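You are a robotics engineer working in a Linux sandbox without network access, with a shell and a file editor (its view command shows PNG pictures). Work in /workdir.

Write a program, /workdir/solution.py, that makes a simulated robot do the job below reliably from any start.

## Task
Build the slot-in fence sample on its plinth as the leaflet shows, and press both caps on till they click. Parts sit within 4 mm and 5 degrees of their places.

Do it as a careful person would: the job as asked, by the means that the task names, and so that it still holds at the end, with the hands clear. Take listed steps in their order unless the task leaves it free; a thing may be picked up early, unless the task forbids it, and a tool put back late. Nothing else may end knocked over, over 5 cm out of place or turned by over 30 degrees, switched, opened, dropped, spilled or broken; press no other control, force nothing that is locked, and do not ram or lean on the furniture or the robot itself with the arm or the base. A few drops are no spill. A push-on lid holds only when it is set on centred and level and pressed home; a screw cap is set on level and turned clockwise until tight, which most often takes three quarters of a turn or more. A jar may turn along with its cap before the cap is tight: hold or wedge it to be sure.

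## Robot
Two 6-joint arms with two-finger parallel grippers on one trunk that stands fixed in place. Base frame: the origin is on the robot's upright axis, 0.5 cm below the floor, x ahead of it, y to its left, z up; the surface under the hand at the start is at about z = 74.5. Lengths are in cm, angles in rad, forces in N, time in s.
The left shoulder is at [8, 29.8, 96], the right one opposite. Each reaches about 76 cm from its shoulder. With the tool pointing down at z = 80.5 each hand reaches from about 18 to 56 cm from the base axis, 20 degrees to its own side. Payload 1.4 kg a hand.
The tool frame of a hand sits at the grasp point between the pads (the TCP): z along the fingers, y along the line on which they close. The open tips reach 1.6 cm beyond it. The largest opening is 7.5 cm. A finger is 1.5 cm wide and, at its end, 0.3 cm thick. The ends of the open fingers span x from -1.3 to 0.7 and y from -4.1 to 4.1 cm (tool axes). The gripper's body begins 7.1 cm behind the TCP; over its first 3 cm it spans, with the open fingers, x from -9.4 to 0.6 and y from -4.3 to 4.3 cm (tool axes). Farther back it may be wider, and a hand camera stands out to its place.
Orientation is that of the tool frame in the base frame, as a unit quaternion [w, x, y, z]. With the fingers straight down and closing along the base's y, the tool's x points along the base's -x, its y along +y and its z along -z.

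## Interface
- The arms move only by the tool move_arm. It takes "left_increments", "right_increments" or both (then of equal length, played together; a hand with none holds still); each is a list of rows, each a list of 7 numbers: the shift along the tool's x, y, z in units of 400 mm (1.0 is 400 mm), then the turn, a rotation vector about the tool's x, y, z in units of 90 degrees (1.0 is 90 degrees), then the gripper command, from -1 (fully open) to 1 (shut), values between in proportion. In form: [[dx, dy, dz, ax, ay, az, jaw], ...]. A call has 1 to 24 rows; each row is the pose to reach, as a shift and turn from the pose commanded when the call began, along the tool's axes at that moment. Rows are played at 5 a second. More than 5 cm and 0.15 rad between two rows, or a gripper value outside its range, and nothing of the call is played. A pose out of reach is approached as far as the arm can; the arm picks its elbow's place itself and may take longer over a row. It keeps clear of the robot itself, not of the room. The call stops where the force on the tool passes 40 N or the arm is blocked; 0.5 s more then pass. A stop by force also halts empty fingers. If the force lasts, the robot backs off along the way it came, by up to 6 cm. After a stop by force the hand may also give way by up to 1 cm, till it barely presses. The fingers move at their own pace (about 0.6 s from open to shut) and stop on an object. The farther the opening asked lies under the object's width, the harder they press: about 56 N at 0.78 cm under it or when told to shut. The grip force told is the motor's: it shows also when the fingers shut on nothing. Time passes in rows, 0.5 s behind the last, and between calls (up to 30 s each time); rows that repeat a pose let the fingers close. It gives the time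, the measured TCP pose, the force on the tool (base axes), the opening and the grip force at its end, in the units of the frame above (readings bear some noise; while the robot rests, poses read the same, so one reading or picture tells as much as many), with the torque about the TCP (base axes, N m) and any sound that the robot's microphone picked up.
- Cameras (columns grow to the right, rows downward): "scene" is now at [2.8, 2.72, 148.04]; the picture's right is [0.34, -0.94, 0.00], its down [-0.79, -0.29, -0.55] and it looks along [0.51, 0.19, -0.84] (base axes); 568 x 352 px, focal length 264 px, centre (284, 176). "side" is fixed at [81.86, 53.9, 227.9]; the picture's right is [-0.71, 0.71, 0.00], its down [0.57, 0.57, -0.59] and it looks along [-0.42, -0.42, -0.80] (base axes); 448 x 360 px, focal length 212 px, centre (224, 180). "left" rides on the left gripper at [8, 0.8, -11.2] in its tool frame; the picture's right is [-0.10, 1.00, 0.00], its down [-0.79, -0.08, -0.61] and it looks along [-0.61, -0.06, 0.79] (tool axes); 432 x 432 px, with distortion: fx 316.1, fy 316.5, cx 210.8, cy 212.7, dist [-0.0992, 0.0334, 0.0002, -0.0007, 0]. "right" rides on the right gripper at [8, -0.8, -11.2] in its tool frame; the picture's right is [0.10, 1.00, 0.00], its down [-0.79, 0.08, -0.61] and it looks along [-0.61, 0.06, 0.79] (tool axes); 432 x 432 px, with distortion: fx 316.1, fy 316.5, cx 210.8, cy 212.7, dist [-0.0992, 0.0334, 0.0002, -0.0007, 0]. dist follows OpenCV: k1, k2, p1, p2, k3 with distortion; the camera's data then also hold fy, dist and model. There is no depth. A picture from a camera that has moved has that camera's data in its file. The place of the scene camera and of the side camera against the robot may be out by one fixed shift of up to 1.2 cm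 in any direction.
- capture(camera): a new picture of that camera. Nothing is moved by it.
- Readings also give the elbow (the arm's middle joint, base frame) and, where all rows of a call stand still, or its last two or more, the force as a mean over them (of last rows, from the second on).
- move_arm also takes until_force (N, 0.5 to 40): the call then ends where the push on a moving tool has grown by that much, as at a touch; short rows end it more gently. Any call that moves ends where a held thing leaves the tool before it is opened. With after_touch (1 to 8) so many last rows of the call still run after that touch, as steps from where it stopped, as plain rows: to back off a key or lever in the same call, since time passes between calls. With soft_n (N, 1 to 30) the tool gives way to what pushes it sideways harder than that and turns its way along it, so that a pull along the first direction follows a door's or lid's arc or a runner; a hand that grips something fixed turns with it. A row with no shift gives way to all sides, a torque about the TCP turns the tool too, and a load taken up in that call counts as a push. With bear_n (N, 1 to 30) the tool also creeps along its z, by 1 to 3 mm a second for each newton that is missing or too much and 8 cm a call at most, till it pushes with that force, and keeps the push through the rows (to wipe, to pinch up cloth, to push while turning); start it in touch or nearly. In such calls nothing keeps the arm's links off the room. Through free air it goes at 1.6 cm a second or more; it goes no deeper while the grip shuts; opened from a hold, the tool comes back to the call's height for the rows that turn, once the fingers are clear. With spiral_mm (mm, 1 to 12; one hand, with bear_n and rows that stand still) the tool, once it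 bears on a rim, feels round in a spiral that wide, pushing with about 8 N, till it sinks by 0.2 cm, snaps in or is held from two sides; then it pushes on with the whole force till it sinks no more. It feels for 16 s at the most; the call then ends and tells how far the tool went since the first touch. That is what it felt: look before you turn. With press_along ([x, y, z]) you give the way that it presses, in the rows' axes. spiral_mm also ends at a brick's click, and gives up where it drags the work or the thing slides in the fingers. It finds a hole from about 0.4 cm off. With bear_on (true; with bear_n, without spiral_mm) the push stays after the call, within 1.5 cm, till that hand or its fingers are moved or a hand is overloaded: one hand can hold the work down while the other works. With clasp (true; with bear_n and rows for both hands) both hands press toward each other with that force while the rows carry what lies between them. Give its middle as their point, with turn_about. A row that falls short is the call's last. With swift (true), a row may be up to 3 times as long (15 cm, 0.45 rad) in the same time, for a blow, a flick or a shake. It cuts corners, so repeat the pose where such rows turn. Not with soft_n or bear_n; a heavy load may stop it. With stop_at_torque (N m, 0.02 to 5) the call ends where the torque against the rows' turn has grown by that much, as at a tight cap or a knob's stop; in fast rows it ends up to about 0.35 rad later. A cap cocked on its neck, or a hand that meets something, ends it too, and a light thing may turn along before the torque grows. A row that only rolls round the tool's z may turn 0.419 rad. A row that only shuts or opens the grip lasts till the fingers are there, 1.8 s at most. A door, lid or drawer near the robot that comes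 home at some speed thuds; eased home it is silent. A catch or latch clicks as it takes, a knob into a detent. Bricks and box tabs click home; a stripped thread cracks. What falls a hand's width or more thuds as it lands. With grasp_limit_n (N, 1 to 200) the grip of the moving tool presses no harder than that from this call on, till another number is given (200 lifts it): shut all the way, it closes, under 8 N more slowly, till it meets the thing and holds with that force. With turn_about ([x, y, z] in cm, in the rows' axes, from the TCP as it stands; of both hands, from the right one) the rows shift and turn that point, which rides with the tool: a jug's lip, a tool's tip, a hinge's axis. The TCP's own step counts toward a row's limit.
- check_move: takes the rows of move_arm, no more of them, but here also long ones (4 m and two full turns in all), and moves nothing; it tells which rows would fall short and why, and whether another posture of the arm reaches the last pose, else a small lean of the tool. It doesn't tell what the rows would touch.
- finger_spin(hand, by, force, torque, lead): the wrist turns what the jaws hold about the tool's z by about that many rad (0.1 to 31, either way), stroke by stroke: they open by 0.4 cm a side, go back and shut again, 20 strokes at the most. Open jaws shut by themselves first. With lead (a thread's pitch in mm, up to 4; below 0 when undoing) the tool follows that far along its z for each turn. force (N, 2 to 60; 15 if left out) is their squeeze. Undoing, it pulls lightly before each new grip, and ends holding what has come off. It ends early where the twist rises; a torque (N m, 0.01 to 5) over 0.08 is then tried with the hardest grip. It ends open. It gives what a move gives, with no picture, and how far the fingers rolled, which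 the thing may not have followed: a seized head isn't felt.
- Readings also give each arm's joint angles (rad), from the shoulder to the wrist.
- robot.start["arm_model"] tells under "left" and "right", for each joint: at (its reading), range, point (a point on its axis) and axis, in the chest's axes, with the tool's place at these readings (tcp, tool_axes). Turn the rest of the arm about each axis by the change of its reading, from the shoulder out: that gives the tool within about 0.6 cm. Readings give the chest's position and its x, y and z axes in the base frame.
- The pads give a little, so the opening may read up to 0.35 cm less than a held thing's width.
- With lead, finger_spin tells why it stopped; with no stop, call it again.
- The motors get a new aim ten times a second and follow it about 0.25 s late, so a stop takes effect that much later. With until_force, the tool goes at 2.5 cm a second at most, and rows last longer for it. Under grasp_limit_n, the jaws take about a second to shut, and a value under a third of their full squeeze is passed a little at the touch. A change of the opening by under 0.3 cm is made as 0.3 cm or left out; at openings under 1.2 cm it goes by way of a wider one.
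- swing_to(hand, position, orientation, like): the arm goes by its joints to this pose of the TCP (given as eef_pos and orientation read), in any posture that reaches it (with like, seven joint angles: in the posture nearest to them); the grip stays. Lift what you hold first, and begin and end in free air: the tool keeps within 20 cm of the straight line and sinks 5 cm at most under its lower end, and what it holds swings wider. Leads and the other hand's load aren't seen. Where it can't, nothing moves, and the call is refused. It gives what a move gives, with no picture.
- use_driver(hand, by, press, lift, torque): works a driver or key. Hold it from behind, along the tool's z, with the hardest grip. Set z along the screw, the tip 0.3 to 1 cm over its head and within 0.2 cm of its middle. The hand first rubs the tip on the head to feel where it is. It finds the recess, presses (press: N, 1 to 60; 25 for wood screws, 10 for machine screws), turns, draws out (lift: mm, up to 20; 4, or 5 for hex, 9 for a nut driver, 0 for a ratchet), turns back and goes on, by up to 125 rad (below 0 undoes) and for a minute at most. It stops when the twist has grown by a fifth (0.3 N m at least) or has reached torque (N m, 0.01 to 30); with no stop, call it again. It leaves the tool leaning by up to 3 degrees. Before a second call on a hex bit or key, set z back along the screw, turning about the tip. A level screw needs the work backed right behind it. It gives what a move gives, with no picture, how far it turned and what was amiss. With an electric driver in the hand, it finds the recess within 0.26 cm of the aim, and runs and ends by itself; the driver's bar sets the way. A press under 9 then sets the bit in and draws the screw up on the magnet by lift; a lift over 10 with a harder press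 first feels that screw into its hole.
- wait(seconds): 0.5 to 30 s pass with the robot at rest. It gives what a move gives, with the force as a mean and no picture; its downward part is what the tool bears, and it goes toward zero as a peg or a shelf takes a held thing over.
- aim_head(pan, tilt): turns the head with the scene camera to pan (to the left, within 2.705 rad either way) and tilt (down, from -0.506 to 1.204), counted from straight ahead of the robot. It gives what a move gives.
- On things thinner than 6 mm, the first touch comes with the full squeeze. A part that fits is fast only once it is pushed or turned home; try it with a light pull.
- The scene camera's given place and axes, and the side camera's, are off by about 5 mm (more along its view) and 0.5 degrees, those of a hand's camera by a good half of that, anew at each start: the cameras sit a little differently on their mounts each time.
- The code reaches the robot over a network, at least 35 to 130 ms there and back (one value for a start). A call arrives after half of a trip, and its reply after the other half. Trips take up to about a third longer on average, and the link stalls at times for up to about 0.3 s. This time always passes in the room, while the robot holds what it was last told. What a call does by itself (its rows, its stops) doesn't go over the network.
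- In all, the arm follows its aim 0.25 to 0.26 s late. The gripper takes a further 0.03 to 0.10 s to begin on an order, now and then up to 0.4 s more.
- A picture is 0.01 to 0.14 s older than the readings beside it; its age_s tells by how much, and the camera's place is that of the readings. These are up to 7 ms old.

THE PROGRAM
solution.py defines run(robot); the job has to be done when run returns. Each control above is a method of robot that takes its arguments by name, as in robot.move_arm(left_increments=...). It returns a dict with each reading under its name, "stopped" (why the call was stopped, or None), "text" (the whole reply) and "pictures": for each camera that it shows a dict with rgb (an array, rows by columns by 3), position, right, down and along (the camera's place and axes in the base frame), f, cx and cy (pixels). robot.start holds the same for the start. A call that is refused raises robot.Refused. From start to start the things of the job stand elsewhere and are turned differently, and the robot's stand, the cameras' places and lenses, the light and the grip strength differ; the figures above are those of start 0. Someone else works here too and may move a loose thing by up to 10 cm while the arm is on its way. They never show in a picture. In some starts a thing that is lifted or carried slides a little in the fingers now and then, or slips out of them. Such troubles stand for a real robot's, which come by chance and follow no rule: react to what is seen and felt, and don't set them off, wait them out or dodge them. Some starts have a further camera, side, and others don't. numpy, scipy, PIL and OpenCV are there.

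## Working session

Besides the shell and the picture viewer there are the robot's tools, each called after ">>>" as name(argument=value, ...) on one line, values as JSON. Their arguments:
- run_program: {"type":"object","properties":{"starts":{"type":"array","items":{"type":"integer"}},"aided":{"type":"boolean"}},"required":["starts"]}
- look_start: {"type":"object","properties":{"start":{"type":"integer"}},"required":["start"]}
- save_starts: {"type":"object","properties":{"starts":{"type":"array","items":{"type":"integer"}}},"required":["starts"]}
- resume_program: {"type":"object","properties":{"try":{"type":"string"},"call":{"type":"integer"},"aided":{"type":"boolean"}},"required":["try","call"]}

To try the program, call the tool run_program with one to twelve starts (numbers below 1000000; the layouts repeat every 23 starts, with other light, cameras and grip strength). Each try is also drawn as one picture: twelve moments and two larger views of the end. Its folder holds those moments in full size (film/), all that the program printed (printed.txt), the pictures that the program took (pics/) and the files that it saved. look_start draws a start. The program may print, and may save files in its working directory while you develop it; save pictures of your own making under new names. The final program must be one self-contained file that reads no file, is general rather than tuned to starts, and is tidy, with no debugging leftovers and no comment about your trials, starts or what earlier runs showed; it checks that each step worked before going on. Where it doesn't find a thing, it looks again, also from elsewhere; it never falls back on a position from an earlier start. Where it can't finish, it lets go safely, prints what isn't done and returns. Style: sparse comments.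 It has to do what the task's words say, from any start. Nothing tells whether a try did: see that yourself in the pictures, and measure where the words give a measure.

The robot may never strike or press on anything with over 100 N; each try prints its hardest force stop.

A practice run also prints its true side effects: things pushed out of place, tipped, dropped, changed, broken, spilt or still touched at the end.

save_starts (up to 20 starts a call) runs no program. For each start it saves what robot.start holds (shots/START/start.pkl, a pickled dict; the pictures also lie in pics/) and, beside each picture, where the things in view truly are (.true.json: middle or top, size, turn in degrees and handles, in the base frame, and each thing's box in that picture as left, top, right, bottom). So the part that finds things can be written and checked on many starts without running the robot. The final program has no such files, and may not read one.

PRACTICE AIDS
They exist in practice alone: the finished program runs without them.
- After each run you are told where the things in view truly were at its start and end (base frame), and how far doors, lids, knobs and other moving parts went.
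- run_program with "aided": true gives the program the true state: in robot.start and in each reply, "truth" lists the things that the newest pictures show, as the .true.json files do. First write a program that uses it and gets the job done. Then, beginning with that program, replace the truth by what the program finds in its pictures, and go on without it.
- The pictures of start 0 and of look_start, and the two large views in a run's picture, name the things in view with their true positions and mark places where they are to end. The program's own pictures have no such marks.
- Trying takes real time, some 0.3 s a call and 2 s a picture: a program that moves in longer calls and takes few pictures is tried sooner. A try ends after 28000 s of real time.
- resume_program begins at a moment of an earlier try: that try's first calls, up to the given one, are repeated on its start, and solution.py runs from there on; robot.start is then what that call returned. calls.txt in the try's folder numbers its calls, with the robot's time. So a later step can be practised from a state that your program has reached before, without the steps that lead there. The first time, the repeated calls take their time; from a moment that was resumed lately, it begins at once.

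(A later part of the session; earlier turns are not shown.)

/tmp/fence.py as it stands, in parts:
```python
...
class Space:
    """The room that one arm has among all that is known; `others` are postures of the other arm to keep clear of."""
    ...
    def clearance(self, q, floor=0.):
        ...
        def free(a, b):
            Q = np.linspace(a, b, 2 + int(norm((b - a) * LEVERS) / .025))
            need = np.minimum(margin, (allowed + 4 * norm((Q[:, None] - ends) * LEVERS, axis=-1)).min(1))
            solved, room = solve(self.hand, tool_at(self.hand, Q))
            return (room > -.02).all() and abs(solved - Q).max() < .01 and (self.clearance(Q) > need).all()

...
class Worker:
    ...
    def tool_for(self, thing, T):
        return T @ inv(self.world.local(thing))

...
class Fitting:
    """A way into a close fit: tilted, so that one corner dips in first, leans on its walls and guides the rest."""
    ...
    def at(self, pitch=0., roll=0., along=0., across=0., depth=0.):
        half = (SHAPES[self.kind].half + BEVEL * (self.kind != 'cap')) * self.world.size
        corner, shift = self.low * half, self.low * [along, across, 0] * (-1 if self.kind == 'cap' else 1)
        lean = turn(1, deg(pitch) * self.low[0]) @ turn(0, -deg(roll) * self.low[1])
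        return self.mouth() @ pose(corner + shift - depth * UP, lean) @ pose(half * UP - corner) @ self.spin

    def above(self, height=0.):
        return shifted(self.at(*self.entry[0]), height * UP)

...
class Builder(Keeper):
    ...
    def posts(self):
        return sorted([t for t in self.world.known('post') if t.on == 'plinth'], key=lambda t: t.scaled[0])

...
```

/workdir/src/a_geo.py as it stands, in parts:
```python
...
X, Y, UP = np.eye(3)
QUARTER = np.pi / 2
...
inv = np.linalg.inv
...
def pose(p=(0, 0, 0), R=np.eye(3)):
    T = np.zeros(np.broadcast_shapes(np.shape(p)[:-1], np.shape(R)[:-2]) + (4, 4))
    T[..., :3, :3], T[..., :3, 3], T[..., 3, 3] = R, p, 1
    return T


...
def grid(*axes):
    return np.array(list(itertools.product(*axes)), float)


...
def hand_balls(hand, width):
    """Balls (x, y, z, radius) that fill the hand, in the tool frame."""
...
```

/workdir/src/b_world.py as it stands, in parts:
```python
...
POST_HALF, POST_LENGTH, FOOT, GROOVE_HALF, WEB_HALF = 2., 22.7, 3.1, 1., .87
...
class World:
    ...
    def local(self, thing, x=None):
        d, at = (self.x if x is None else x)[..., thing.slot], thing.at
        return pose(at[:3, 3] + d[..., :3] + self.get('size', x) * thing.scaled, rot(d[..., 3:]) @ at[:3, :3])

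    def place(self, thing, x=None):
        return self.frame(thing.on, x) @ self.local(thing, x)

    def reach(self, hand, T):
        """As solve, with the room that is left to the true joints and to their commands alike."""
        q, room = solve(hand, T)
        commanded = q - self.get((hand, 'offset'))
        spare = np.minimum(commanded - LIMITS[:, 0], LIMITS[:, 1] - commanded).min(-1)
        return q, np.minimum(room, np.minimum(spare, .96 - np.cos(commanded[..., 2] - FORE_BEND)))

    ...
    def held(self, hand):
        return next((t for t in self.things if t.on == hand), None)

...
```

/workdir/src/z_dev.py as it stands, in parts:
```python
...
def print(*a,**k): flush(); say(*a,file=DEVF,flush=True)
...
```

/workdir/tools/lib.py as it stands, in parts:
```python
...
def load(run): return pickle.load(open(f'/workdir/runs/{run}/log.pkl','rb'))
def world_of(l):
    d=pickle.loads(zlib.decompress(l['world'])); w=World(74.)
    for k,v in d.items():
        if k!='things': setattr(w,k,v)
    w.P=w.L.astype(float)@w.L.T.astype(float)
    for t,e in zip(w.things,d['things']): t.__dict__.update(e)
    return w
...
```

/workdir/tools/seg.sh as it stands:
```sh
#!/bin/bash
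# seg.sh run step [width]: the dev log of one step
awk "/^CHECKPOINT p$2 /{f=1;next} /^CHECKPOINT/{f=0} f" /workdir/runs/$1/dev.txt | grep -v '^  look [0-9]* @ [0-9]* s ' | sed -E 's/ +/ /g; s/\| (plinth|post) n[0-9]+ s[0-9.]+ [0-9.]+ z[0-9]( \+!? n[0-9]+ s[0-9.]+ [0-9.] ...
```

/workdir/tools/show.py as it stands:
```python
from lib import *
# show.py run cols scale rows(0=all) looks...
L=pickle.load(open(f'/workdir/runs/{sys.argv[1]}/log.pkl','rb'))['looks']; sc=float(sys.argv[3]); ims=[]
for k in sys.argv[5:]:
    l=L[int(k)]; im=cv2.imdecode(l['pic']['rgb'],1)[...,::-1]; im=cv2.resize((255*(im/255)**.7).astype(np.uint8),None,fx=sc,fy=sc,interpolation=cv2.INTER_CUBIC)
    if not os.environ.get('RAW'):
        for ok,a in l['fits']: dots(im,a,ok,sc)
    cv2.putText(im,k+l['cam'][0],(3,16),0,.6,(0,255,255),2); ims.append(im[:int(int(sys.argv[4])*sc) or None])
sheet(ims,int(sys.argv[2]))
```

>>> run_program(starts=[3,5,6,7,8,9,10,11,12,13,14,15], aided=true)

```text
start 3: the program ran to its end; ended at 1162 s after 521 calls; force stops 0; side effects: none; picture: runs/026_start3/film.png
truly, at the start (base frame, cm): fence plinth middle [56.4, 16.2, 76.5], turned -78.0 degrees; grooved post middle [62.2, 40.4, 85.5], turned -122.0 degrees; grooved post middle [62.3, -7.2, 85.5], turned -80.0 degrees; fence rail middle [45.0, 47.5, 74.5], turned -86.0 degrees; larch slat middle [40.6, -7.4, 75.2], turned -52.0 degrees; larch slat middle [27.4, 31.5, 75.2], turned -120.0 degrees; larch slat middle [57.5, -15.5, 75.2], turned -85.0 degrees; teal slat middle [50.3, 48.8, 75.2], turned -80.0 degrees; larch slat middle [55.9, 47.4, 75.2], turned -84.0 degrees; fence rail middle [50.8, -18.2, 74.5], turned -84.0 degrees; pyramid cap middle [42.5, 22.7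, 74.7], turned -100.0 degrees; pyramid cap middle [43.7, 7.6, 74.7], turned -74.0 degrees
truly, at the end (base frame, cm): fence plinth middle [56.4, 16.2, 76.5], turned -78.0 degrees; grooved post middle [53.8, 27.5, 88.4], turned -78.0 degrees; grooved post middle [58.9, 4.9, 88.4], turned -78.0 degrees; fence rail middle [56.3, 16.1, 80.5], turned -77.0 degrees; larch slat middle [56.4, 16.1, 83.0], turned -77.0 degrees; larch slat middle [56.4, 16.1, 86.2], turned -78.0 degrees; larch slat middle [56.4, 16.2, 89.4], turned 102.0 degrees; teal slat middle [56.4, 16.2, 92.5], turned -78.0 degrees; larch slat middle [56.4, 16.2, 95.7], turned -78.0 degrees; fence rail middle [56.4, 16.2, 98.2], turned 102.0 degrees; pyramid cap middle [53.8, 27.5, 100.6], turned -77.0 degrees; pyramid cap middle [58.9, 4.9, 100.6], turned -167.0 degrees
T1: post is not in its place
T2: rail did not go in
T2: plinth is not found
T5: larch is not made out over its place
done 11 calls 521 looks 148 real 1283

start 5: the program ran to its end; ended at 1012 s after 455 calls; force stops 0; side effects: none; picture: runs/026_start5/film.png
truly, at the start (base frame, cm): fence plinth middle [56.5, 16.0, 77.5], turned -93.0 degrees; grooved post middle [61.6, 46.2, 86.2], turned -97.0 degrees; grooved post middle [63.1, -7.2, 86.2], turned -51.0 degrees; fence rail middle [44.2, 48.2, 75.7], turned -96.0 degrees; larch slat middle [44.8, -5.8, 76.3], turned -83.0 degrees; larch slat middle [31.5, 33.6, 76.3], turned -74.0 degrees; larch slat middle [56.9, -17.5, 76.3], turned -83.0 degrees; teal slat middle [49.8, 51.7, 76.3], turned -82.0 degrees; larch slat middle [55.0, 50.6, 76.3], turned -81.0 degrees; fence rail middle [50.4, -16.6, 75.7], turned -80.0 degrees; pyramid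 cap middle [41.5, 26.0, 75.9], turned -64.0 degrees; pyramid cap middle [40.1, 17.0, 75.9], turned -105.0 degrees
truly, at the end (base frame, cm): fence plinth middle [56.5, 16.0, 77.5], turned -93.0 degrees; grooved post middle [57.1, 27.1, 88.9], turned -94.0 degrees; grooved post middle [55.9, 4.9, 88.9], turned -93.0 degrees; fence rail middle [56.5, 16.1, 98.4], turned 87.0 degrees; larch slat middle [56.5, 15.9, 83.8], turned -93.0 degrees; larch slat middle [56.5, 16.0, 86.9], turned -93.0 degrees; larch slat middle [56.5, 16.0, 89.9], turned -93.0 degrees; teal slat middle [56.5, 16.0, 92.9], turned -93.0 degrees; larch slat middle [56.5, 16.1, 95.9], turned -93.0 degrees; fence rail middle [56.5, 15.9, 81.4], turned -93.0 degrees; pyramid cap middle [57.1, 27.1, 100.7], turned -94.0 degrees; pyramid cap middle [55.9, 4.9, 100.7], turned -93.0 degrees
done 11 calls 455 looks 130 real 1108

start 6: the program ran to its end; ended at 1069 s after 483 calls; force stops 0; side effects: none; picture: runs/026_start6/film.png
truly, at the start (base frame, cm): fence plinth middle [59.6, 4.0, 77.0], turned -97.0 degrees; grooved post middle [69.4, 34.1, 86.3], turned -124.0 degrees; grooved post middle [57.7, -25.9, 86.3], turned -94.0 degrees; fence rail middle [51.4, 34.7, 75.0], turned -97.0 degrees; larch slat middle [45.0, -16.0, 75.6], turned -96.0 degrees; larch slat middle [34.7, 29.5, 75.6], turned -96.0 degrees; larch slat middle [50.9, -29.4, 75.6], turned -98.0 degrees; teal slat middle [58.2, 35.5, 75.6], turned -97.0 degrees; larch slat middle [62.3, 35.7, 75.6], turned -95.0 degrees; fence rail middle [36.4, -23.6, 75.0], turned -93.0 degrees; pyramid cap middle [45.2, 8.4, 75.2], turned -78.0 degrees; pyramid cap middle [39.9, 0.0, 75.2], turned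 -103.0 degrees
truly, at the end (base frame, cm): fence plinth middle [59.6, 4.0, 77.0], turned -97.0 degrees; grooved post middle [60.9, 15.8, 89.2], turned -97.0 degrees; grooved post middle [58.2, -7.9, 89.2], turned -96.0 degrees; fence rail middle [59.6, 4.1, 99.3], turned -96.0 degrees; larch slat middle [59.6, 4.1, 87.0], turned -96.0 degrees; larch slat middle [59.6, 3.9, 83.7], turned -97.0 degrees; larch slat middle [59.6, 4.0, 90.2], turned -97.0 degrees; teal slat middle [59.6, 4.1, 93.4], turned 83.0 degrees; larch slat middle [59.6, 4.1, 96.7], turned 83.0 degrees; fence rail middle [59.6, 4.0, 81.1], turned -96.0 degrees; pyramid cap middle [60.9, 15.8, 101.8], turned -7.0 degrees; pyramid cap middle [58.2, -7.9, 101.8], turned -96.0 degrees
done 11 calls 483 looks 138 real 1142

start 7: the program ran to its end; ended at 1088 s after 490 calls; force stops 0; side effects: none; picture: runs/026_start7/film.png
truly, at the start (base frame, cm): fence plinth middle [56.9, 14.3, 75.9], turned -74.0 degrees; grooved post middle [61.8, 42.2, 84.1], turned -93.0 degrees; grooved post middle [66.9, -15.3, 84.1], turned -93.0 degrees; fence rail middle [43.6, 49.6, 74.2], turned -77.0 degrees; larch slat middle [35.4, -7.5, 74.7], turned -84.0 degrees; larch slat middle [33.6, 32.8, 74.7], turned -111.0 degrees; larch slat middle [43.1, -5.4, 74.7], turned -102.0 degrees; teal slat middle [51.6, 47.4, 74.7], turned -80.0 degrees; larch slat middle [56.4, 45.6, 74.7], turned -81.0 degrees; fence rail middle [53.3, -19.0, 74.2], turned -81.0 degrees; pyramid cap middle [38.2, 14.2, 74.4], turned -104.0 degrees; pyramid cap middle [44.5, 8.1, 74.4], turned -79.0 degrees
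truly, at the end (base frame, cm): fence plinth middle [56.9, 14.3, 75.9], turned -74.0 degrees; grooved post middle [54.1, 24.3, 86.6], turned -75.0 degrees; grooved post middle [59.8, 4.3, 86.6], turned -74.0 degrees; fence rail middle [56.9, 14.3, 95.4], turned 106.0 degrees; larch slat middle [56.9, 14.3, 81.8], turned -74.0 degrees; larch slat middle [56.9, 14.3, 87.5], turned 106.0 degrees; larch slat middle [56.9, 14.2, 84.7], turned -74.0 degrees; teal slat middle [56.9, 14.3, 90.3], turned 106.0 degrees; larch slat middle [56.9, 14.3, 93.2], turned -74.0 degrees; fence rail middle [56.9, 14.2, 79.6], turned 106.0 degrees; pyramid cap middle [54.1, 24.3, 97.6], turned -74.0 degrees; pyramid cap middle [59.8, 4.3, 97.6], turned -164.0 degrees
T5: larch is not where it was
T9: right arm fell short
done 11 calls 490 looks 136 real 1133

start 8: the program ran to its end; ended at 996 s after 466 calls; force stops 0; side effects: none; picture: runs/026_start8/film.png
truly, at the start (base frame, cm): fence plinth middle [60.7, 3.3, 76.6], turned -96.0 degrees; grooved post middle [70.2, 34.5, 84.9], turned -117.0 degrees; grooved post middle [67.9, -24.2, 84.9], turned -87.0 degrees; fence rail middle [50.6, 29.8, 74.8], turned -97.0 degrees; larch slat middle [37.8, -15.7, 75.4], turned -96.0 degrees; larch slat middle [38.9, 28.0, 75.4], turned -70.0 degrees; larch slat middle [52.4, -28.1, 75.4], turned -86.0 degrees; teal slat middle [56.3, 39.4, 75.4], turned -85.0 degrees; larch slat middle [61.4, 34.4, 75.4], turned -91.0 degrees; fence rail middle [47.8, -22.7, 74.8], turned -94.0 degrees; pyramid cap middle [44.5, 12.8, 75.0], turned -115.0 degrees; pyramid cap middle [43.0, 3.4, 75.0], turned -87.0 degrees
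truly, at the end (base frame, cm): fence plinth middle [60.7, 3.3, 76.6], turned -96.0 degrees; grooved post middle [61.7, 13.8, 87.5], turned -95.0 degrees; grooved post middle [59.7, -7.3, 87.5], turned -95.0 degrees; fence rail middle [60.7, 3.2, 96.5], turned -96.0 degrees; larch slat middle [60.7, 3.3, 82.6], turned -96.0 degrees; larch slat middle [60.7, 3.2, 85.5], turned -95.0 degrees; larch slat middle [60.7, 3.3, 88.4], turned -95.0 degrees; teal slat middle [60.7, 3.2, 91.3], turned -95.0 degrees; larch slat middle [60.7, 3.2, 94.2], turned 85.0 degrees; fence rail middle [60.7, 3.4, 80.3], turned 84.0 degrees; pyramid cap middle [61.7, 13.8, 98.8], turned 174.0 degrees; pyramid cap middle [59.7, -7.3, 98.8], turned 175.0 degrees
done 11 calls 466 looks 132 real 1112

start 9: the program ran to its end; ended at 1021 s after 469 calls; force stops 0; side effects: none; picture: runs/026_start9/film.png
truly, at the start (base frame, cm): fence plinth middle [55.8, 8.1, 75.8], turned -93.0 degrees; grooved post middle [68.4, 31.7, 84.7], turned -111.0 degrees; grooved post middle [61.6, -21.2, 84.7], turned -121.0 degrees; fence rail middle [50.3, 38.0, 73.9], turned -96.0 degrees; larch slat middle [31.5, -19.1, 74.6], turned -94.0 degrees; larch slat middle [36.0, 34.4, 74.6], turned -91.0 degrees; larch slat middle [53.0, -25.1, 74.6], turned -92.0 degrees; teal slat middle [56.0, 40.8, 74.6], turned -98.0 degrees; larch slat middle [62.5, 38.6, 74.6], turned -96.0 degrees; fence rail middle [47.0, -26.4, 73.9], turned -102.0 degrees; pyramid cap middle [43.4, 19.7, 74.2], turned -99.0 degrees; pyramid cap middle [43.5, -2.2, 74.2], turned -90.0 degrees
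truly, at the end (base frame, cm): fence plinth middle [55.8, 8.1, 75.8], turned -93.0 degrees; grooved post middle [56.4, 19.4, 87.5], turned -94.0 degrees; grooved post middle [55.1, -3.2, 87.5], turned -93.0 degrees; fence rail middle [55.7, 8.2, 97.1], turned 87.0 degrees; larch slat middle [55.7, 8.0, 82.3], turned -93.0 degrees; larch slat middle [55.7, 8.0, 85.3], turned -93.0 degrees; larch slat middle [55.7, 8.1, 88.4], turned -93.0 degrees; teal slat middle [55.7, 8.1, 91.5], turned 87.0 degrees; larch slat middle [55.7, 8.1, 94.6], turned -93.0 degrees; fence rail middle [55.7, 8.1, 79.8], turned -93.0 degrees; pyramid cap middle [56.4, 19.4, 99.4], turned -5.0 degrees; pyramid cap middle [55.1, -3.2, 99.4], turned -93.0 degrees
T2: rail is not made out over its place
done 11 calls 469 looks 134 real 1130

start 10: the program ran to its end; ended at 264 s after 125 calls; force stops 0; side effects: none; picture: runs/026_start10/film.png
truly, at the start (base frame, cm): fence plinth middle [52.5, 21.3, 76.3], turned -79.0 degrees; grooved post middle [61.7, 50.0, 85.5], turned -49.0 degrees; grooved post middle [62.4, -0.2, 85.5], turned -39.0 degrees; fence rail middle [37.9, 54.8, 74.4], turned -97.0 degrees; larch slat middle [36.4, -5.5, 75.0], turned -92.0 degrees; larch slat middle [26.3, 47.4, 75.0], turned -71.0 degrees; larch slat middle [57.6, -12.2, 75.0], turned -67.0 degrees; teal slat middle [52.4, 56.7, 75.0], turned -79.0 degrees; larch slat middle [47.7, 55.5, 75.0], turned -78.0 degrees; fence rail middle [51.5, -10.6, 74.4], turned -76.0 degrees; pyramid cap middle [36.0, 25.1, 74.6], turned -107.0 degrees; pyramid cap middle [37.8, 14.6, 74.6], turned -80.0 degrees
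truly, at the end (base frame, cm): fence plinth middle [52.5, 21.3, 76.3], turned -79.0 degrees; grooved post middle [50.4, 32.8, 88.3], turned -79.0 degrees; grooved post middle [69.0, 8.4, 75.5], turned 80.0 degrees; fence rail middle [37.9, 54.8, 74.4], turned -97.0 degrees; larch slat middle [36.4, -5.5, 75.0], turned -92.0 degrees; larch slat middle [26.3, 47.4, 75.0], turned -71.0 degrees; larch slat middle [57.6, -12.2, 75.0], turned -67.0 degrees; teal slat middle [52.4, 56.7, 75.0], turned -79.0 degrees; larch slat middle [47.7, 55.5, 75.0], turned -78.0 degrees; fence rail middle [51.5, -10.6, 74.4], turned -76.0 degrees; pyramid cap middle [36.0, 25.1, 74.6], turned -107.0 degrees; pyramid cap middle [37.8, 14.6, 74.6], turned -80.0 degrees; fence sample leaflet middle [79.6, 20.0, 85.8], turned -73.0 degrees
T1: post is not in its place
T1: post is not in its place
T1: post is not in its place
T1: post is not in its place
T1: post is not in its place
T1: post is not in its place
T1: post is not in its place
T1: post is not in its place
GAVE UP the post is not in its place
done 1 calls 125 looks 45 real 247

start 11: the program ran to its end; ended at 714 s after 326 calls; force stops 0; side effects: slot rail0 is still touched; picture: runs/026_start11/film.png
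truly, at the start (base frame, cm): fence plinth middle [56.1, 16.1, 76.8], turned -82.0 degrees; grooved post middle [64.6, 39.2, 85.8], turned -64.0 degrees; grooved post middle [67.9, -9.5, 85.8], turned -46.0 degrees; fence rail middle [43.7, 48.2, 74.9], turned -82.0 degrees; larch slat middle [45.5, -7.0, 75.5], turned -97.0 degrees; larch slat middle [34.6, 35.0, 75.5], turned -106.0 degrees; larch slat middle [57.8, -18.1, 75.5], turned -80.0 degrees; teal slat middle [50.1, 50.3, 75.5], turned -91.0 degrees; larch slat middle [56.7, 50.1, 75.5], turned -80.0 degrees; fence rail middle [53.7, -19.0, 74.9], turned -84.0 degrees; pyramid cap middle [39.7, 18.8, 75.1], turned -106.0 degrees; pyramid cap middle [43.9, 8.1, 75.1], turned -69.0 degrees
truly, at the end (base frame, cm): fence plinth middle [56.1, 16.1, 76.8], turned -82.0 degrees; grooved post middle [54.5, 27.5, 88.6], turned -82.0 degrees; grooved post middle [57.8, 4.8, 88.6], turned 8.0 degrees; fence rail middle [56.3, 16.2, 102.5], turned 98.0 degrees; larch slat middle [45.5, -7.0, 75.5], turned -97.0 degrees; larch slat middle [34.6, 35.0, 75.5], turned -106.0 degrees; larch slat middle [57.8, -18.1, 75.5], turned -80.0 degrees; teal slat middle [50.1, 50.3, 75.5], turned -91.0 degrees; larch slat middle [56.7, 50.1, 75.5], turned -80.0 degrees; fence rail middle [31.5, 8.7, 74.9], turned 128.0 degrees; pyramid cap middle [39.7, 18.8, 75.1], turned -106.0 degrees; pyramid cap middle [43.9, 8.1, 75.1], turned -69.0 degrees; fence sample leaflet middle [82.0, 26.3, 87.1], turned -83.0 degrees
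T2: rail did not go in
T2: rail did not go in
T2: rail did not go in
T2: rail did not go in
T2: rail is not where it was
T2: rail did not go in
T2: rail did not go in
T2: rail did not go in
GAVE UP the rail did not go in
done 2 calls 326 looks 94 real 757

start 12: the program ran to its end; ended at 999 s after 463 calls; force stops 0; side effects: none; picture: runs/026_start12/film.png
truly, at the start (base frame, cm): fence plinth middle [56.0, 20.3, 75.9], turned -80.0 degrees; grooved post middle [56.2, 54.9, 84.0], turned -78.0 degrees; grooved post middle [67.0, -2.8, 84.0], turned -46.0 degrees; fence rail middle [37.9, 48.5, 74.2], turned -78.0 degrees; larch slat middle [51.5, -14.8, 74.7], turned -90.0 degrees; larch slat middle [32.5, 37.5, 74.7], turned -97.0 degrees; larch slat middle [60.8, -11.9, 74.7], turned -93.0 degrees; teal slat middle [40.6, 56.0, 74.7], turned -78.0 degrees; larch slat middle [49.2, 47.7, 74.7], turned -80.0 degrees; fence rail middle [38.6, -3.2, 74.2], turned -69.0 degrees; pyramid cap middle [39.3, 21.1, 74.3], turned -75.0 degrees; pyramid cap middle [43.9, 12.1, 74.3], turned -58.0 degrees
truly, at the end (base frame, cm): fence plinth middle [56.0, 20.3, 75.9], turned -80.0 degrees; grooved post middle [54.3, 30.5, 86.5], turned -81.0 degrees; grooved post middle [57.7, 10.1, 86.5], turned -80.0 degrees; fence rail middle [56.0, 20.4, 95.2], turned 100.0 degrees; larch slat middle [56.0, 20.3, 84.6], turned -80.0 degrees; larch slat middle [56.0, 20.3, 81.7], turned -80.0 degrees; larch slat middle [56.0, 20.3, 87.4], turned 100.0 degrees; teal slat middle [56.0, 20.4, 90.2], turned 100.0 degrees; larch slat middle [56.0, 20.4, 93.0], turned 100.0 degrees; fence rail middle [56.0, 20.2, 79.5], turned -81.0 degrees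; pyramid cap middle [54.3, 30.5, 97.4], turned -81.0 degrees; pyramid cap middle [57.7, 10.1, 97.4], turned -80.0 degrees
T4: larch is not made out over its place
done 11 calls 463 looks 134 real 1073

start 13: the program ran to its end; ended at 1123 s after 494 calls; force stops 0; side effects: none; picture: runs/026_start13/film.png
truly, at the start (base frame, cm): fence plinth middle [56.9, 3.0, 75.7], turned -99.0 degrees; grooved post middle [73.4, 28.1, 84.0], turned -82.0 degrees; grooved post middle [58.3, -19.1, 84.0], turned -66.0 degrees; fence rail middle [53.2, 38.4, 73.9], turned -105.0 degrees; larch slat middle [30.8, -12.7, 74.5], turned -104.0 degrees; larch slat middle [41.8, 32.4, 74.5], turned -80.0 degrees; larch slat middle [52.8, -32.5, 74.5], turned -101.0 degrees; teal slat middle [58.4, 34.2, 74.5], turned -100.0 degrees; larch slat middle [65.5, 33.0, 74.5], turned -97.0 degrees; fence rail middle [36.7, -11.5, 73.9], turned -93.0 degrees; pyramid cap middle [45.4, 5.6, 74.1], turned -105.0 degrees; pyramid cap middle [43.5, -2.0, 74.1], turned -97.0 degrees
truly, at the end (base frame, cm): fence plinth middle [56.9, 3.0, 75.7], turned -99.0 degrees; grooved post middle [58.7, 13.4, 86.6], turned -100.0 degrees; grooved post middle [55.1, -7.5, 86.6], turned -99.0 degrees; fence rail middle [56.9, 3.0, 95.6], turned 81.0 degrees; larch slat middle [56.9, 3.0, 81.7], turned 81.0 degrees; larch slat middle [56.9, 3.0, 84.6], turned 81.0 degrees; larch slat middle [56.9, 3.0, 87.5], turned -99.0 degrees; teal slat middle [56.9, 3.0, 90.4], turned -99.0 degrees; larch slat middle [56.9, 3.0, 93.3], turned -99.0 degrees; fence rail middle [56.9, 2.9, 79.4], turned -99.0 degrees; pyramid cap middle [58.7, 13.4, 97.9], turned -101.0 degrees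; pyramid cap middle [55.1, -7.5, 97.9], turned -99.0 degrees
T2: rail stuck in grooves
done 11 calls 494 looks 136 real 1296

start 14: the program ran to its end; ended at 985 s after 459 calls; force stops 0; side effects: slot cap1 is still touched; picture: runs/026_start14/film.png
truly, at the start (base frame, cm): fence plinth middle [57.9, 13.3, 77.2], turned -82.0 degrees; grooved post middle [66.5, 39.1, 86.0], turned -109.0 degrees; grooved post middle [62.9, -12.1, 86.0], turned -59.0 degrees; fence rail middle [45.4, 45.4, 75.2], turned -89.0 degrees; larch slat middle [38.0, -13.8, 75.9], turned -119.0 degrees; larch slat middle [38.2, 40.9, 75.9], turned -98.0 degrees; larch slat middle [54.6, -18.5, 75.9], turned -93.0 degrees; teal slat middle [53.1, 45.4, 75.9], turned -84.0 degrees; larch slat middle [59.0, 47.4, 75.9], turned -99.0 degrees; fence rail middle [49.3, -21.1, 75.2], turned -88.0 degrees; pyramid cap middle [45.8, 17.4, 75.5], turned -89.0 degrees; pyramid cap middle [43.1, 3.9, 75.5], turned -104.0 degrees
truly, at the end (base frame, cm): fence plinth middle [57.9, 13.3, 77.2], turned -82.0 degrees; grooved post middle [56.3, 24.5, 88.8], turned -82.0 degrees; grooved post middle [59.5, 2.0, 88.8], turned -82.0 degrees; fence rail middle [57.9, 13.1, 98.5], turned 98.0 degrees; larch slat middle [58.0, 13.1, 83.6], turned 98.0 degrees; larch slat middle [57.9, 13.1, 86.7], turned 98.0 degrees; larch slat middle [57.9, 13.1, 89.8], turned -82.0 degrees; teal slat middle [57.9, 13.1, 92.9], turned -82.0 degrees; larch slat middle [57.9, 13.1, 96.0], turned -82.0 degrees; fence rail middle [57.9, 13.1, 81.1], turned -82.0 degrees; pyramid cap middle [56.3, 24.5, 100.9], turned -81.0 degrees; pyramid cap middle [42.9, -15.4, 95.4], turned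 -127.0 degrees
T10: cap lies badly in hand
T10: cap lies badly in hand
T10: right arm finds no free way
T10: right arm finds no free way
T10: right arm finds no free way
T10: right arm finds no free way
T10: right arm finds no free way
T10: right arm finds no free way
GAVE UP the right arm finds no free way
done 10 calls 459 looks 134 real 1044

start 15: the program ran to its end; ended at 1167 s after 518 calls; force stops 0; side effects: none; picture: runs/026_start15/film.png
truly, at the start (base frame, cm): fence plinth middle [54.0, 14.7, 76.4], turned -81.0 degrees; grooved post middle [62.7, 39.9, 84.4], turned -80.0 degrees; grooved post middle [61.9, -13.1, 84.4], turned -70.0 degrees; fence rail middle [33.2, 35.5, 74.7], turned -97.0 degrees; larch slat middle [37.6, -14.2, 75.3], turned -110.0 degrees; larch slat middle [40.5, 50.9, 75.3], turned -72.0 degrees; larch slat middle [55.9, -15.9, 75.3], turned -75.0 degrees; teal slat middle [49.6, 46.8, 75.3], turned -87.0 degrees; larch slat middle [55.3, 46.5, 75.3], turned -71.0 degrees; fence rail middle [48.8, -15.8, 74.7], turned -82.0 degrees; pyramid cap middle [39.8, 15.6, 74.9], turned -77.0 degrees; pyramid cap middle [43.7, 6.1, 74.9], turned -83.0 degrees
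truly, at the end (base frame, cm): fence plinth middle [62.5, 19.4, 76.4], turned -76.0 degrees; grooved post middle [59.9, 29.3, 86.9], turned -76.0 degrees; grooved post middle [65.1, 9.5, 86.9], turned -75.0 degrees; fence rail middle [62.5, 19.4, 80.0], turned -75.0 degrees; larch slat middle [62.5, 19.5, 82.2], turned -75.0 degrees; larch slat middle [62.5, 19.4, 87.8], turned -76.0 degrees; larch slat middle [62.5, 19.4, 85.0], turned -76.0 degrees; teal slat middle [62.5, 19.4, 90.6], turned 104.0 degrees; larch slat middle [62.5, 19.5, 93.4], turned 104.0 degrees; fence rail middle [62.5, 19.5, 95.6], turned 104.0 degrees; pyramid cap middle [59.9, 29.3, 97.8], turned -76.0 degrees; pyramid cap middle [65.1, 9.5, 97.8], turned -165.0 degrees
T0: plinth is not made out by right camera
T3: larch is not made out over its place
done 11 calls 518 looks 155 real 1268
```

```bash
cd /workdir/runs; ../tools/seg.sh 026_start10 1 170 | head -19; echo; ../tools/seg.sh 026_start11 1 170;echo;  ../tools/seg.sh 026_start14 10 | head -16; grep -h "^inspect post" 026*/dev.txt | awk '{printf "%.1f ",$NF}'
```

```text
 look 29 @ 79 r P P P P
inspect post off mm [ 7.41 -0.07 0.29] deg [ 0.01 0.04 -31. ] -0.23499570041894913
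fetch post [63.72 0.05 84.95] cost 0.04 right tip -0 None
 look 30 @ 81 r P
 look 31 @ 83 r P
 took post right off [ 0.26 -0.05 -0.38] opening 4.26 4.183877888967282
low [1. 1. 0.] grip right [-0. 0.99 -0.17 0. 0.23 0.73]
 look 32 @ 89 r 
 look 33 @ 91 l P | post! n61 s4.8 0.28 z6 | post! n69 s10.5 0.87 z33
 obs False 1.10 off mm [ 0.03 0.25 -0.13] deg [-0. -0.01 0.01]
 look 34 @ 93 l P | post! n57 s13.3 0.47 z15 P7 + n28 s25.9 1.00 z14
 obs True 0.17 off mm [ 4.63 16.28 -59.6 ] deg [-9.06 -3.04 1.01]
 start off mm [ 0.08 0.56 -0.12] deg [ 0.09 0.01 -0.13]
 entered 3.22 off mm [ 1.68 -2.99 -33.04] deg [-1.24 -0.92 0.26]
 look 35 @ 96 l P P
DEPTH post 3.23 off mm [ 2.6 -1.25 -33.8 ] deg [-3.38 -0.24 0.43] true [53.6, 10.3, 93.8] y-58.0 t6
 look 36 @ 103 l P | post! n81 s2.8 0.40 z1
SEATED post False off mm [-0. -0. 0.] deg [ 0. -0. 0.] TRUE [ 39.9 137.4 -129.9] y-21 t90
TROUBLE the post is not in its place

 look 26 @ 75 r P P P
inspect post off mm [-6.35 -5.43 -0.03] deg [ 0.01 -0.03 -100.34] 0.0
fetch post [66.77 -8.53 85.73] cost 0.60 left tip -0 None
 look 27 @ 78 l P
 look 28 @ 80 l P
 took post left off [0.1 0.08 0.22] opening 4.19 4.113046312290771
low [1. 1. 0.] grip left [ 0. 1. -0. 0. 0.05 6.27]
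 look 29 @ 87 l 
 look 30 @ 89 r P P
 obs True 0.10 off mm [-0.35 1.33 6.32] deg [2.25 1.68 0.05]
 look 31 @ 91 r P P
 obs True 0.06 off mm [ 1.63 -1.17 1.01] deg [-0.05 -0.11 0.05]
 start off mm [-0.68 0.6 -0.53] deg [ 0.07 -0.06 0.08]
 entered 2.27 off mm [ 0.01 2.65 -23.03] deg [ 0.54 -0.35 0.03]
 look 32 @ 94 r P P
DEPTH post 2.24 off mm [ -1.12 1.26 -22.48] deg [ 0.13 -0.09 0.05] true [57.9, 4.9, 89.5] y8.0 t1
 look 33 @ 99 l P P
SEATED post True off mm [-0.37 -0.34 -0. ] deg [ 0.12 0.03 -0.04] TRUE [-0.9 1. -1.3] y0 t0

 look 121 @ 424 r P | cap n115 s34.9 0.98 z1
inspect cap off mm [-0.86 1.07 0.12] deg [ 0. -0. 179.97] 
fetch cap [42.23 4.52 75.17] cost 2.03 left tip -0 [ 43.01 -14.73 95.81]
 look 122 @ 427 l P | cap n87 s3.5 1.00 z0
 look 123 @ 429 l P | cap n123 s5.2 1.00 z2
 took cap left off [-0.08 -0.02 -0.06] opening 4.77 4.837225218337193
 look 124 @ 436 r P P | cap n70 s4.9 0.91 z6
 look 125 @ 438 r P P | cap n75 s3.1 0.98 z0
 took cap right off [-0.02 -0.07 0.16] opening 4.77 4.837225218337193
TROUBLE the cap lies badly in the hand
TROUBLE the cap lies badly in the hand
go right 0.24718047364365692 -8.496580051341038 11.463228515781509
TROUBLE the right arm finds no free way
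go right 0.23692923904792984 -8.465028644690033 11.463228515781509
TROUBLE the right arm finds no free way
go right 0.23078986823395287 -8.493093071244441 11.463228515781509
1.2 -0.2 -1.9 0.0 1.4 -1.9 1.8 -1.6 2.0 1.9 -1.7 -1.7 2.7 1.7 2.2 -1.9 -2.6 1.7 1.9 1.5 -2.1 1.7 -1.8 -2.3 
```

```bash
cd /workdir/tools && export OMP_NUM_THREADS=1 && python show.py 026_start10 4 .9 330 29 32 33 34 && cp ../v/a.png ../v/b.png && python show.py 026_start11 4 .9 330 26 28 30 33 && python -c "
import cv2,numpy as np
cv2.imwrite('../v/a.png',np.vstack([cv2.imread('../v/b.png'),cv2.imread('../v/a.png')]))"; grep -E "look (29|3[01]) " ../runs/026_start10/dev.txt;  grep -E "look (26|27|28|30|33) " ../runs/026_start11/dev.txt
```

```text
  look 29 @ 79 r | plinth n146 s2.4 1.00 z1 | post n91 s27.7 0.87 z2 +! n94 s1.7 0.48 z1 | post n91 s29.0 0.87 z6 +! n93 s1.7 0.42 z12 | post n92 s28.1 0.93 z3 +! n90 s1.9 0.47 z0
  look 30 @ 81 r | post n68 s5.1 0.79 z1 +! n18 s6.4 0.17 z3
  look 31 @ 83 r | post n61 s6.8 0.57 z7
  look 26 @ 75 r | post n88 s27.1 1.00 z4 +! n94 s2.2 0.40 z3 | post n88 s26.9 1.00 z8 +! n94 s2.2 0.45 z3 | post n86 s25.7 0.93 z5 +! n81 s2.5 0.43 z0
  look 27 @ 78 l | post n47 s6.8 1.00 z2 +! n18 s7.0 0.44 z0
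  look 28 @ 80 l | post n51 s7.5 1.00 z1 + n27 s8.1 0.59 z6
  look 30 @ 89 r | plinth n238 s3.5 0.97 z1 | post n76 s6.2 0.90 z2 + n58 s7.1 1.00 z7
  look 33 @ 99 l | plinth n194 s3.3 1.00 z9 | post n119 s3.0 0.94 z0 +! n98 s2.3 0.48 z0
```

View /workdir/v/a.png

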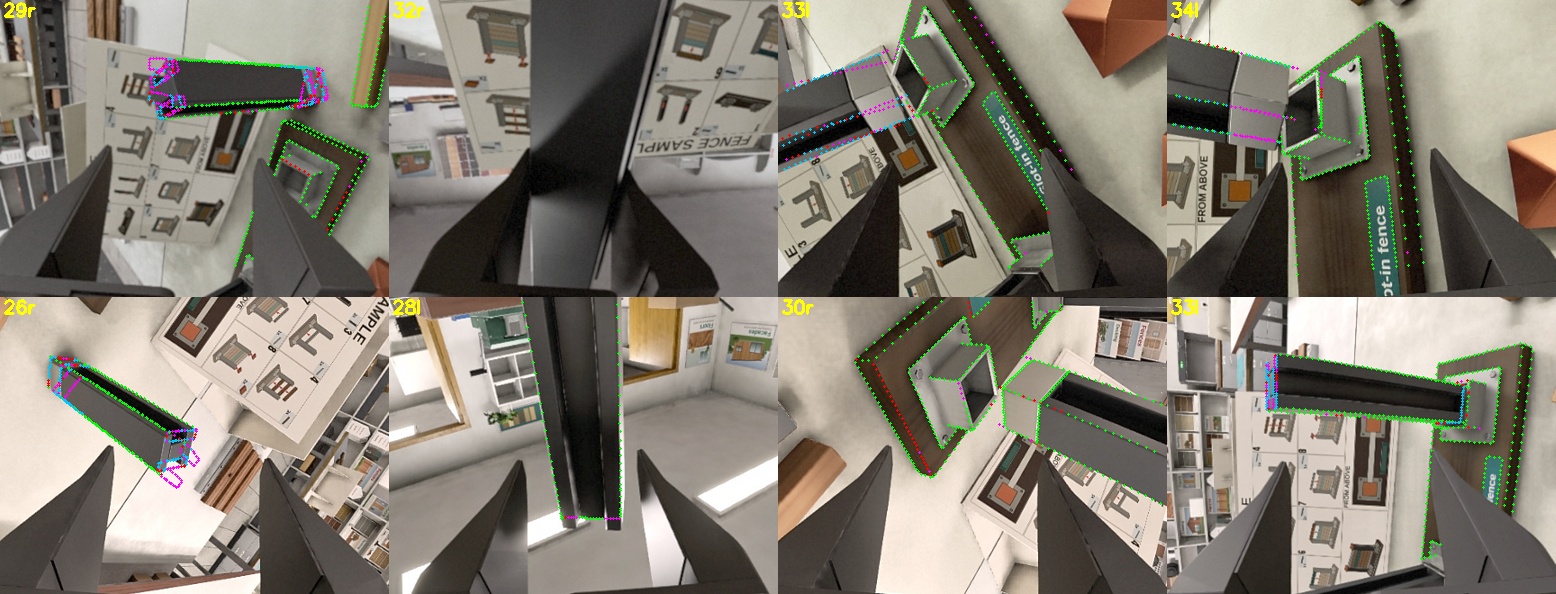

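```bash
cd /workdir/tools && export OMP_NUM_THREADS=1 && cat >> lib.py <<'EOF'
def job_of(l):
    job=Builder.__new__(Builder); job.world=world_of(l); job.rng=np.random.default_rng(0); job.ruled_out=[]; return job,job.world
EOF
python - <<'EOF'
from lib import *
L=load('026_start14'); job,w=job_of(L['looks'][126]); cap=w.held('right'); post=job.posts()[1]
mouth=lambda: w.place(post) @ pose(w.size * POST_LENGTH / 2 * UP) @ inv(post.at)
F=[Fitting(w,'cap',mouth,s,low) for s in QUARTER*np.arange(4) for low in grid((1,-1),(1,-1))]
C=[[f.above(1.7),f.at(*f.entry[1]),f.at(*f.entry[2]),f.at(depth=.78)] for f in F]
Q,room=w.reach('right',job.tool_for(cap,np.array(C))); free=Space(w,'right',balls=hand_balls('right',w.opening['right']+.7)).clearance(Q)
k=np.argsort(-room.min(1))[:4]; print(room[k],free[k],Q[k[0]],inv(w.local(cap))[:3])
EOF
cd ../runs; grep -h -B1 "^DEPTH post" 026*/dev.txt | grep look | sed -E 's/.*\| post/post/' | awk '{printf "%s %s %s %s; ",$4,$6,$9,$10}'; echo; for k in post rail larch cap; do echo $k; grep -h -B3 "^DEPTH $k" 026*/dev.txt | grep "^  start" | sed -E 's/.*mm \[([^]]*)\].*/\1/' | python -c "
import sys,numpy as np
a=np.loadtxt(sys.stdin); print(len(a),a.mean(0).round(1),a.std(0).round(1),abs(a).max(0))"; grep -h "^DEPTH $k" 026*/dev.txt | awk '{print $3}' | sort -n | head -12 | tr '\n' ' '; done; echo; for a in "3 1" "3 5" "9 2" "12 4" "15 3"; do set -- $a; ../tools/seg.sh 026_start$1 $2 | grep -B5 -m1 TROUBLE; done
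```

```text
[[0.735 0.744 0.755 0.403]
 [0.799 0.787 0.751 0.403]
 [0.207 0.121 0.143 0.403]
 [0.168 0.081 0.139 0.403]] [[ 3.153  0.837 -0.227  0.207]
 [ 3.158  0.837 -0.227  0.207]
 [ 2.756  0.482 -0.425  0.207]
 [ 2.762  0.482 -0.425  0.207]] [[ 0.727  0.599  1.584 -0.604  2.138 -0.174]
 [ 0.727  0.646  1.636 -0.703  2.138 -0.174]
 [ 0.716  0.573  1.761 -0.757  2.127 -0.174]
 [ 0.713  0.709  1.787 -1.123  2.115 -0.106]] [[ 0.     1.    -0.     0.   ]
 [-0.174 -0.    -0.985  1.224]
 [-0.985  0.     0.174 -0.653]]
0.90 + 1.00 z0; 0.70 + 0.77 z1; 0.95 + 1.00 z1; 0.89 + 0.97 z2; 0.85 + 1.00 z0; 0.94 + 0.94 z0; 0.98 + 1.00 z0; 1.00 + 1.00 z0; 0.95 + 1.00 z0; 0.92 + 1.00 z0; 1.00 + 1.00 z3; 0.95 + 1.00 z0; 0.83 + 0.92 z0; 0.94 + 1.00 z0; 0.88 + 1.00 z0; 1.00 + 0.89 z0; 0.92 + 1.00 z0; 0.91 + 1.00 z0; 0.64 + 1.00 z0; 0.94 + 1.00 z0; 0.95 + 1.00 z0; 0.94 + 0.96 z0; 0.95 + 1.00 z0; 1.00 + 1.00 z0; 
post
24 [-0.1 -0.3 -0.8] [1.7 0.9 2.1] [4.82 1.83 7.  ]
2.13 2.15 2.17 2.24 2.28 2.33 2.34 2.35 2.42 2.44 2.53 2.54 rail
29 [-0.1  0.  -1.1] [1.2 1.3 2.7] [4.13 2.99 6.08]
-0.38 -0.37 -0.32 -0.31 -0.25 -0.03 0.01 0.10 1.47 1.58 1.60 1.65 larch
40 [ 0.   0.3 -1.3] [1.1 1.2 2.8] [2.05 4.18 8.55]
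1.53 1.65 1.67 1.71 1.72 1.74 1.75 1.78 1.79 1.84 1.87 1.89 cap
19 [ 0.3 -0.2 -1.1] [1.5 1.1 3.6] [3.78 2.54 9.77]
0.32 0.47 0.57 0.59 0.61 0.61 0.61 0.61 0.62 0.63 0.63 0.64 
 entered 2.57 off mm [ 1.29 0.83 -25.93] deg [-0.02 0.67 -0.06]
 look 32 @ 91 l P P
DEPTH post 2.53 off mm [ 1.42 1.05 -25.67] deg [-0.34 0.6 -0.19] true [59.0, 4.8, 88.8] y-78.0 t1
 look 33 @ 97 l P P
SEATED post True off mm [-0.38 -0.65 4.02] deg [-0.09 0.17 0.08] TRUE [-1. -0. -0.8] y0 t0
TROUBLE the post is not in its place
 look 85 @ 295 l 
 look 86 @ 297 r | larch n26 s5.6 0.86 z1 + n49 s3.3 1.00 z1
 obs False 0.24 off mm [-4.21 -1.81 -0.67] deg [-0.01 -0.5 0.1 ]
 look 87 @ 299 r P P P
 obs False 0.24 off mm [-0.59 0.24 -0.05] deg [-0.02 -0.16 -0.32]
TROUBLE the larch is not made out over its place
 look 40 @ 121 l 
 look 41 @ 123 r 
 obs False 0.50 off mm [0. 0. 0.] deg [-0. 0. -0.]
 look 42 @ 125 r P P
 obs False 0.50 off mm [ 0.14 -0.01 0.25] deg [ 0. -0.02 0.03]
TROUBLE the rail is not made out over its place
 look 62 @ 204 l 
 look 63 @ 206 r P P
 obs False 0.49 off mm [-0.29 0.11 -0.07] deg [-0.01 0.02 -0.03]
 look 64 @ 208 r P P
 obs False 0.49 off mm [-0.14 -0.32 -0.13] deg [-0. -0.03 0.07]
TROUBLE the larch is not made out over its place
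 look 70 @ 204 l 
 look 71 @ 206 r P P
 obs False 0.49 off mm [0.35 0.57 0.44] deg [-0.01 -0.15 0.34]
 look 72 @ 208 r P P P
 obs False 0.49 off mm [-0.04 0.04 0.09] deg [-0.02 -0.03 0.1 ]
TROUBLE the larch is not made out over its place
```

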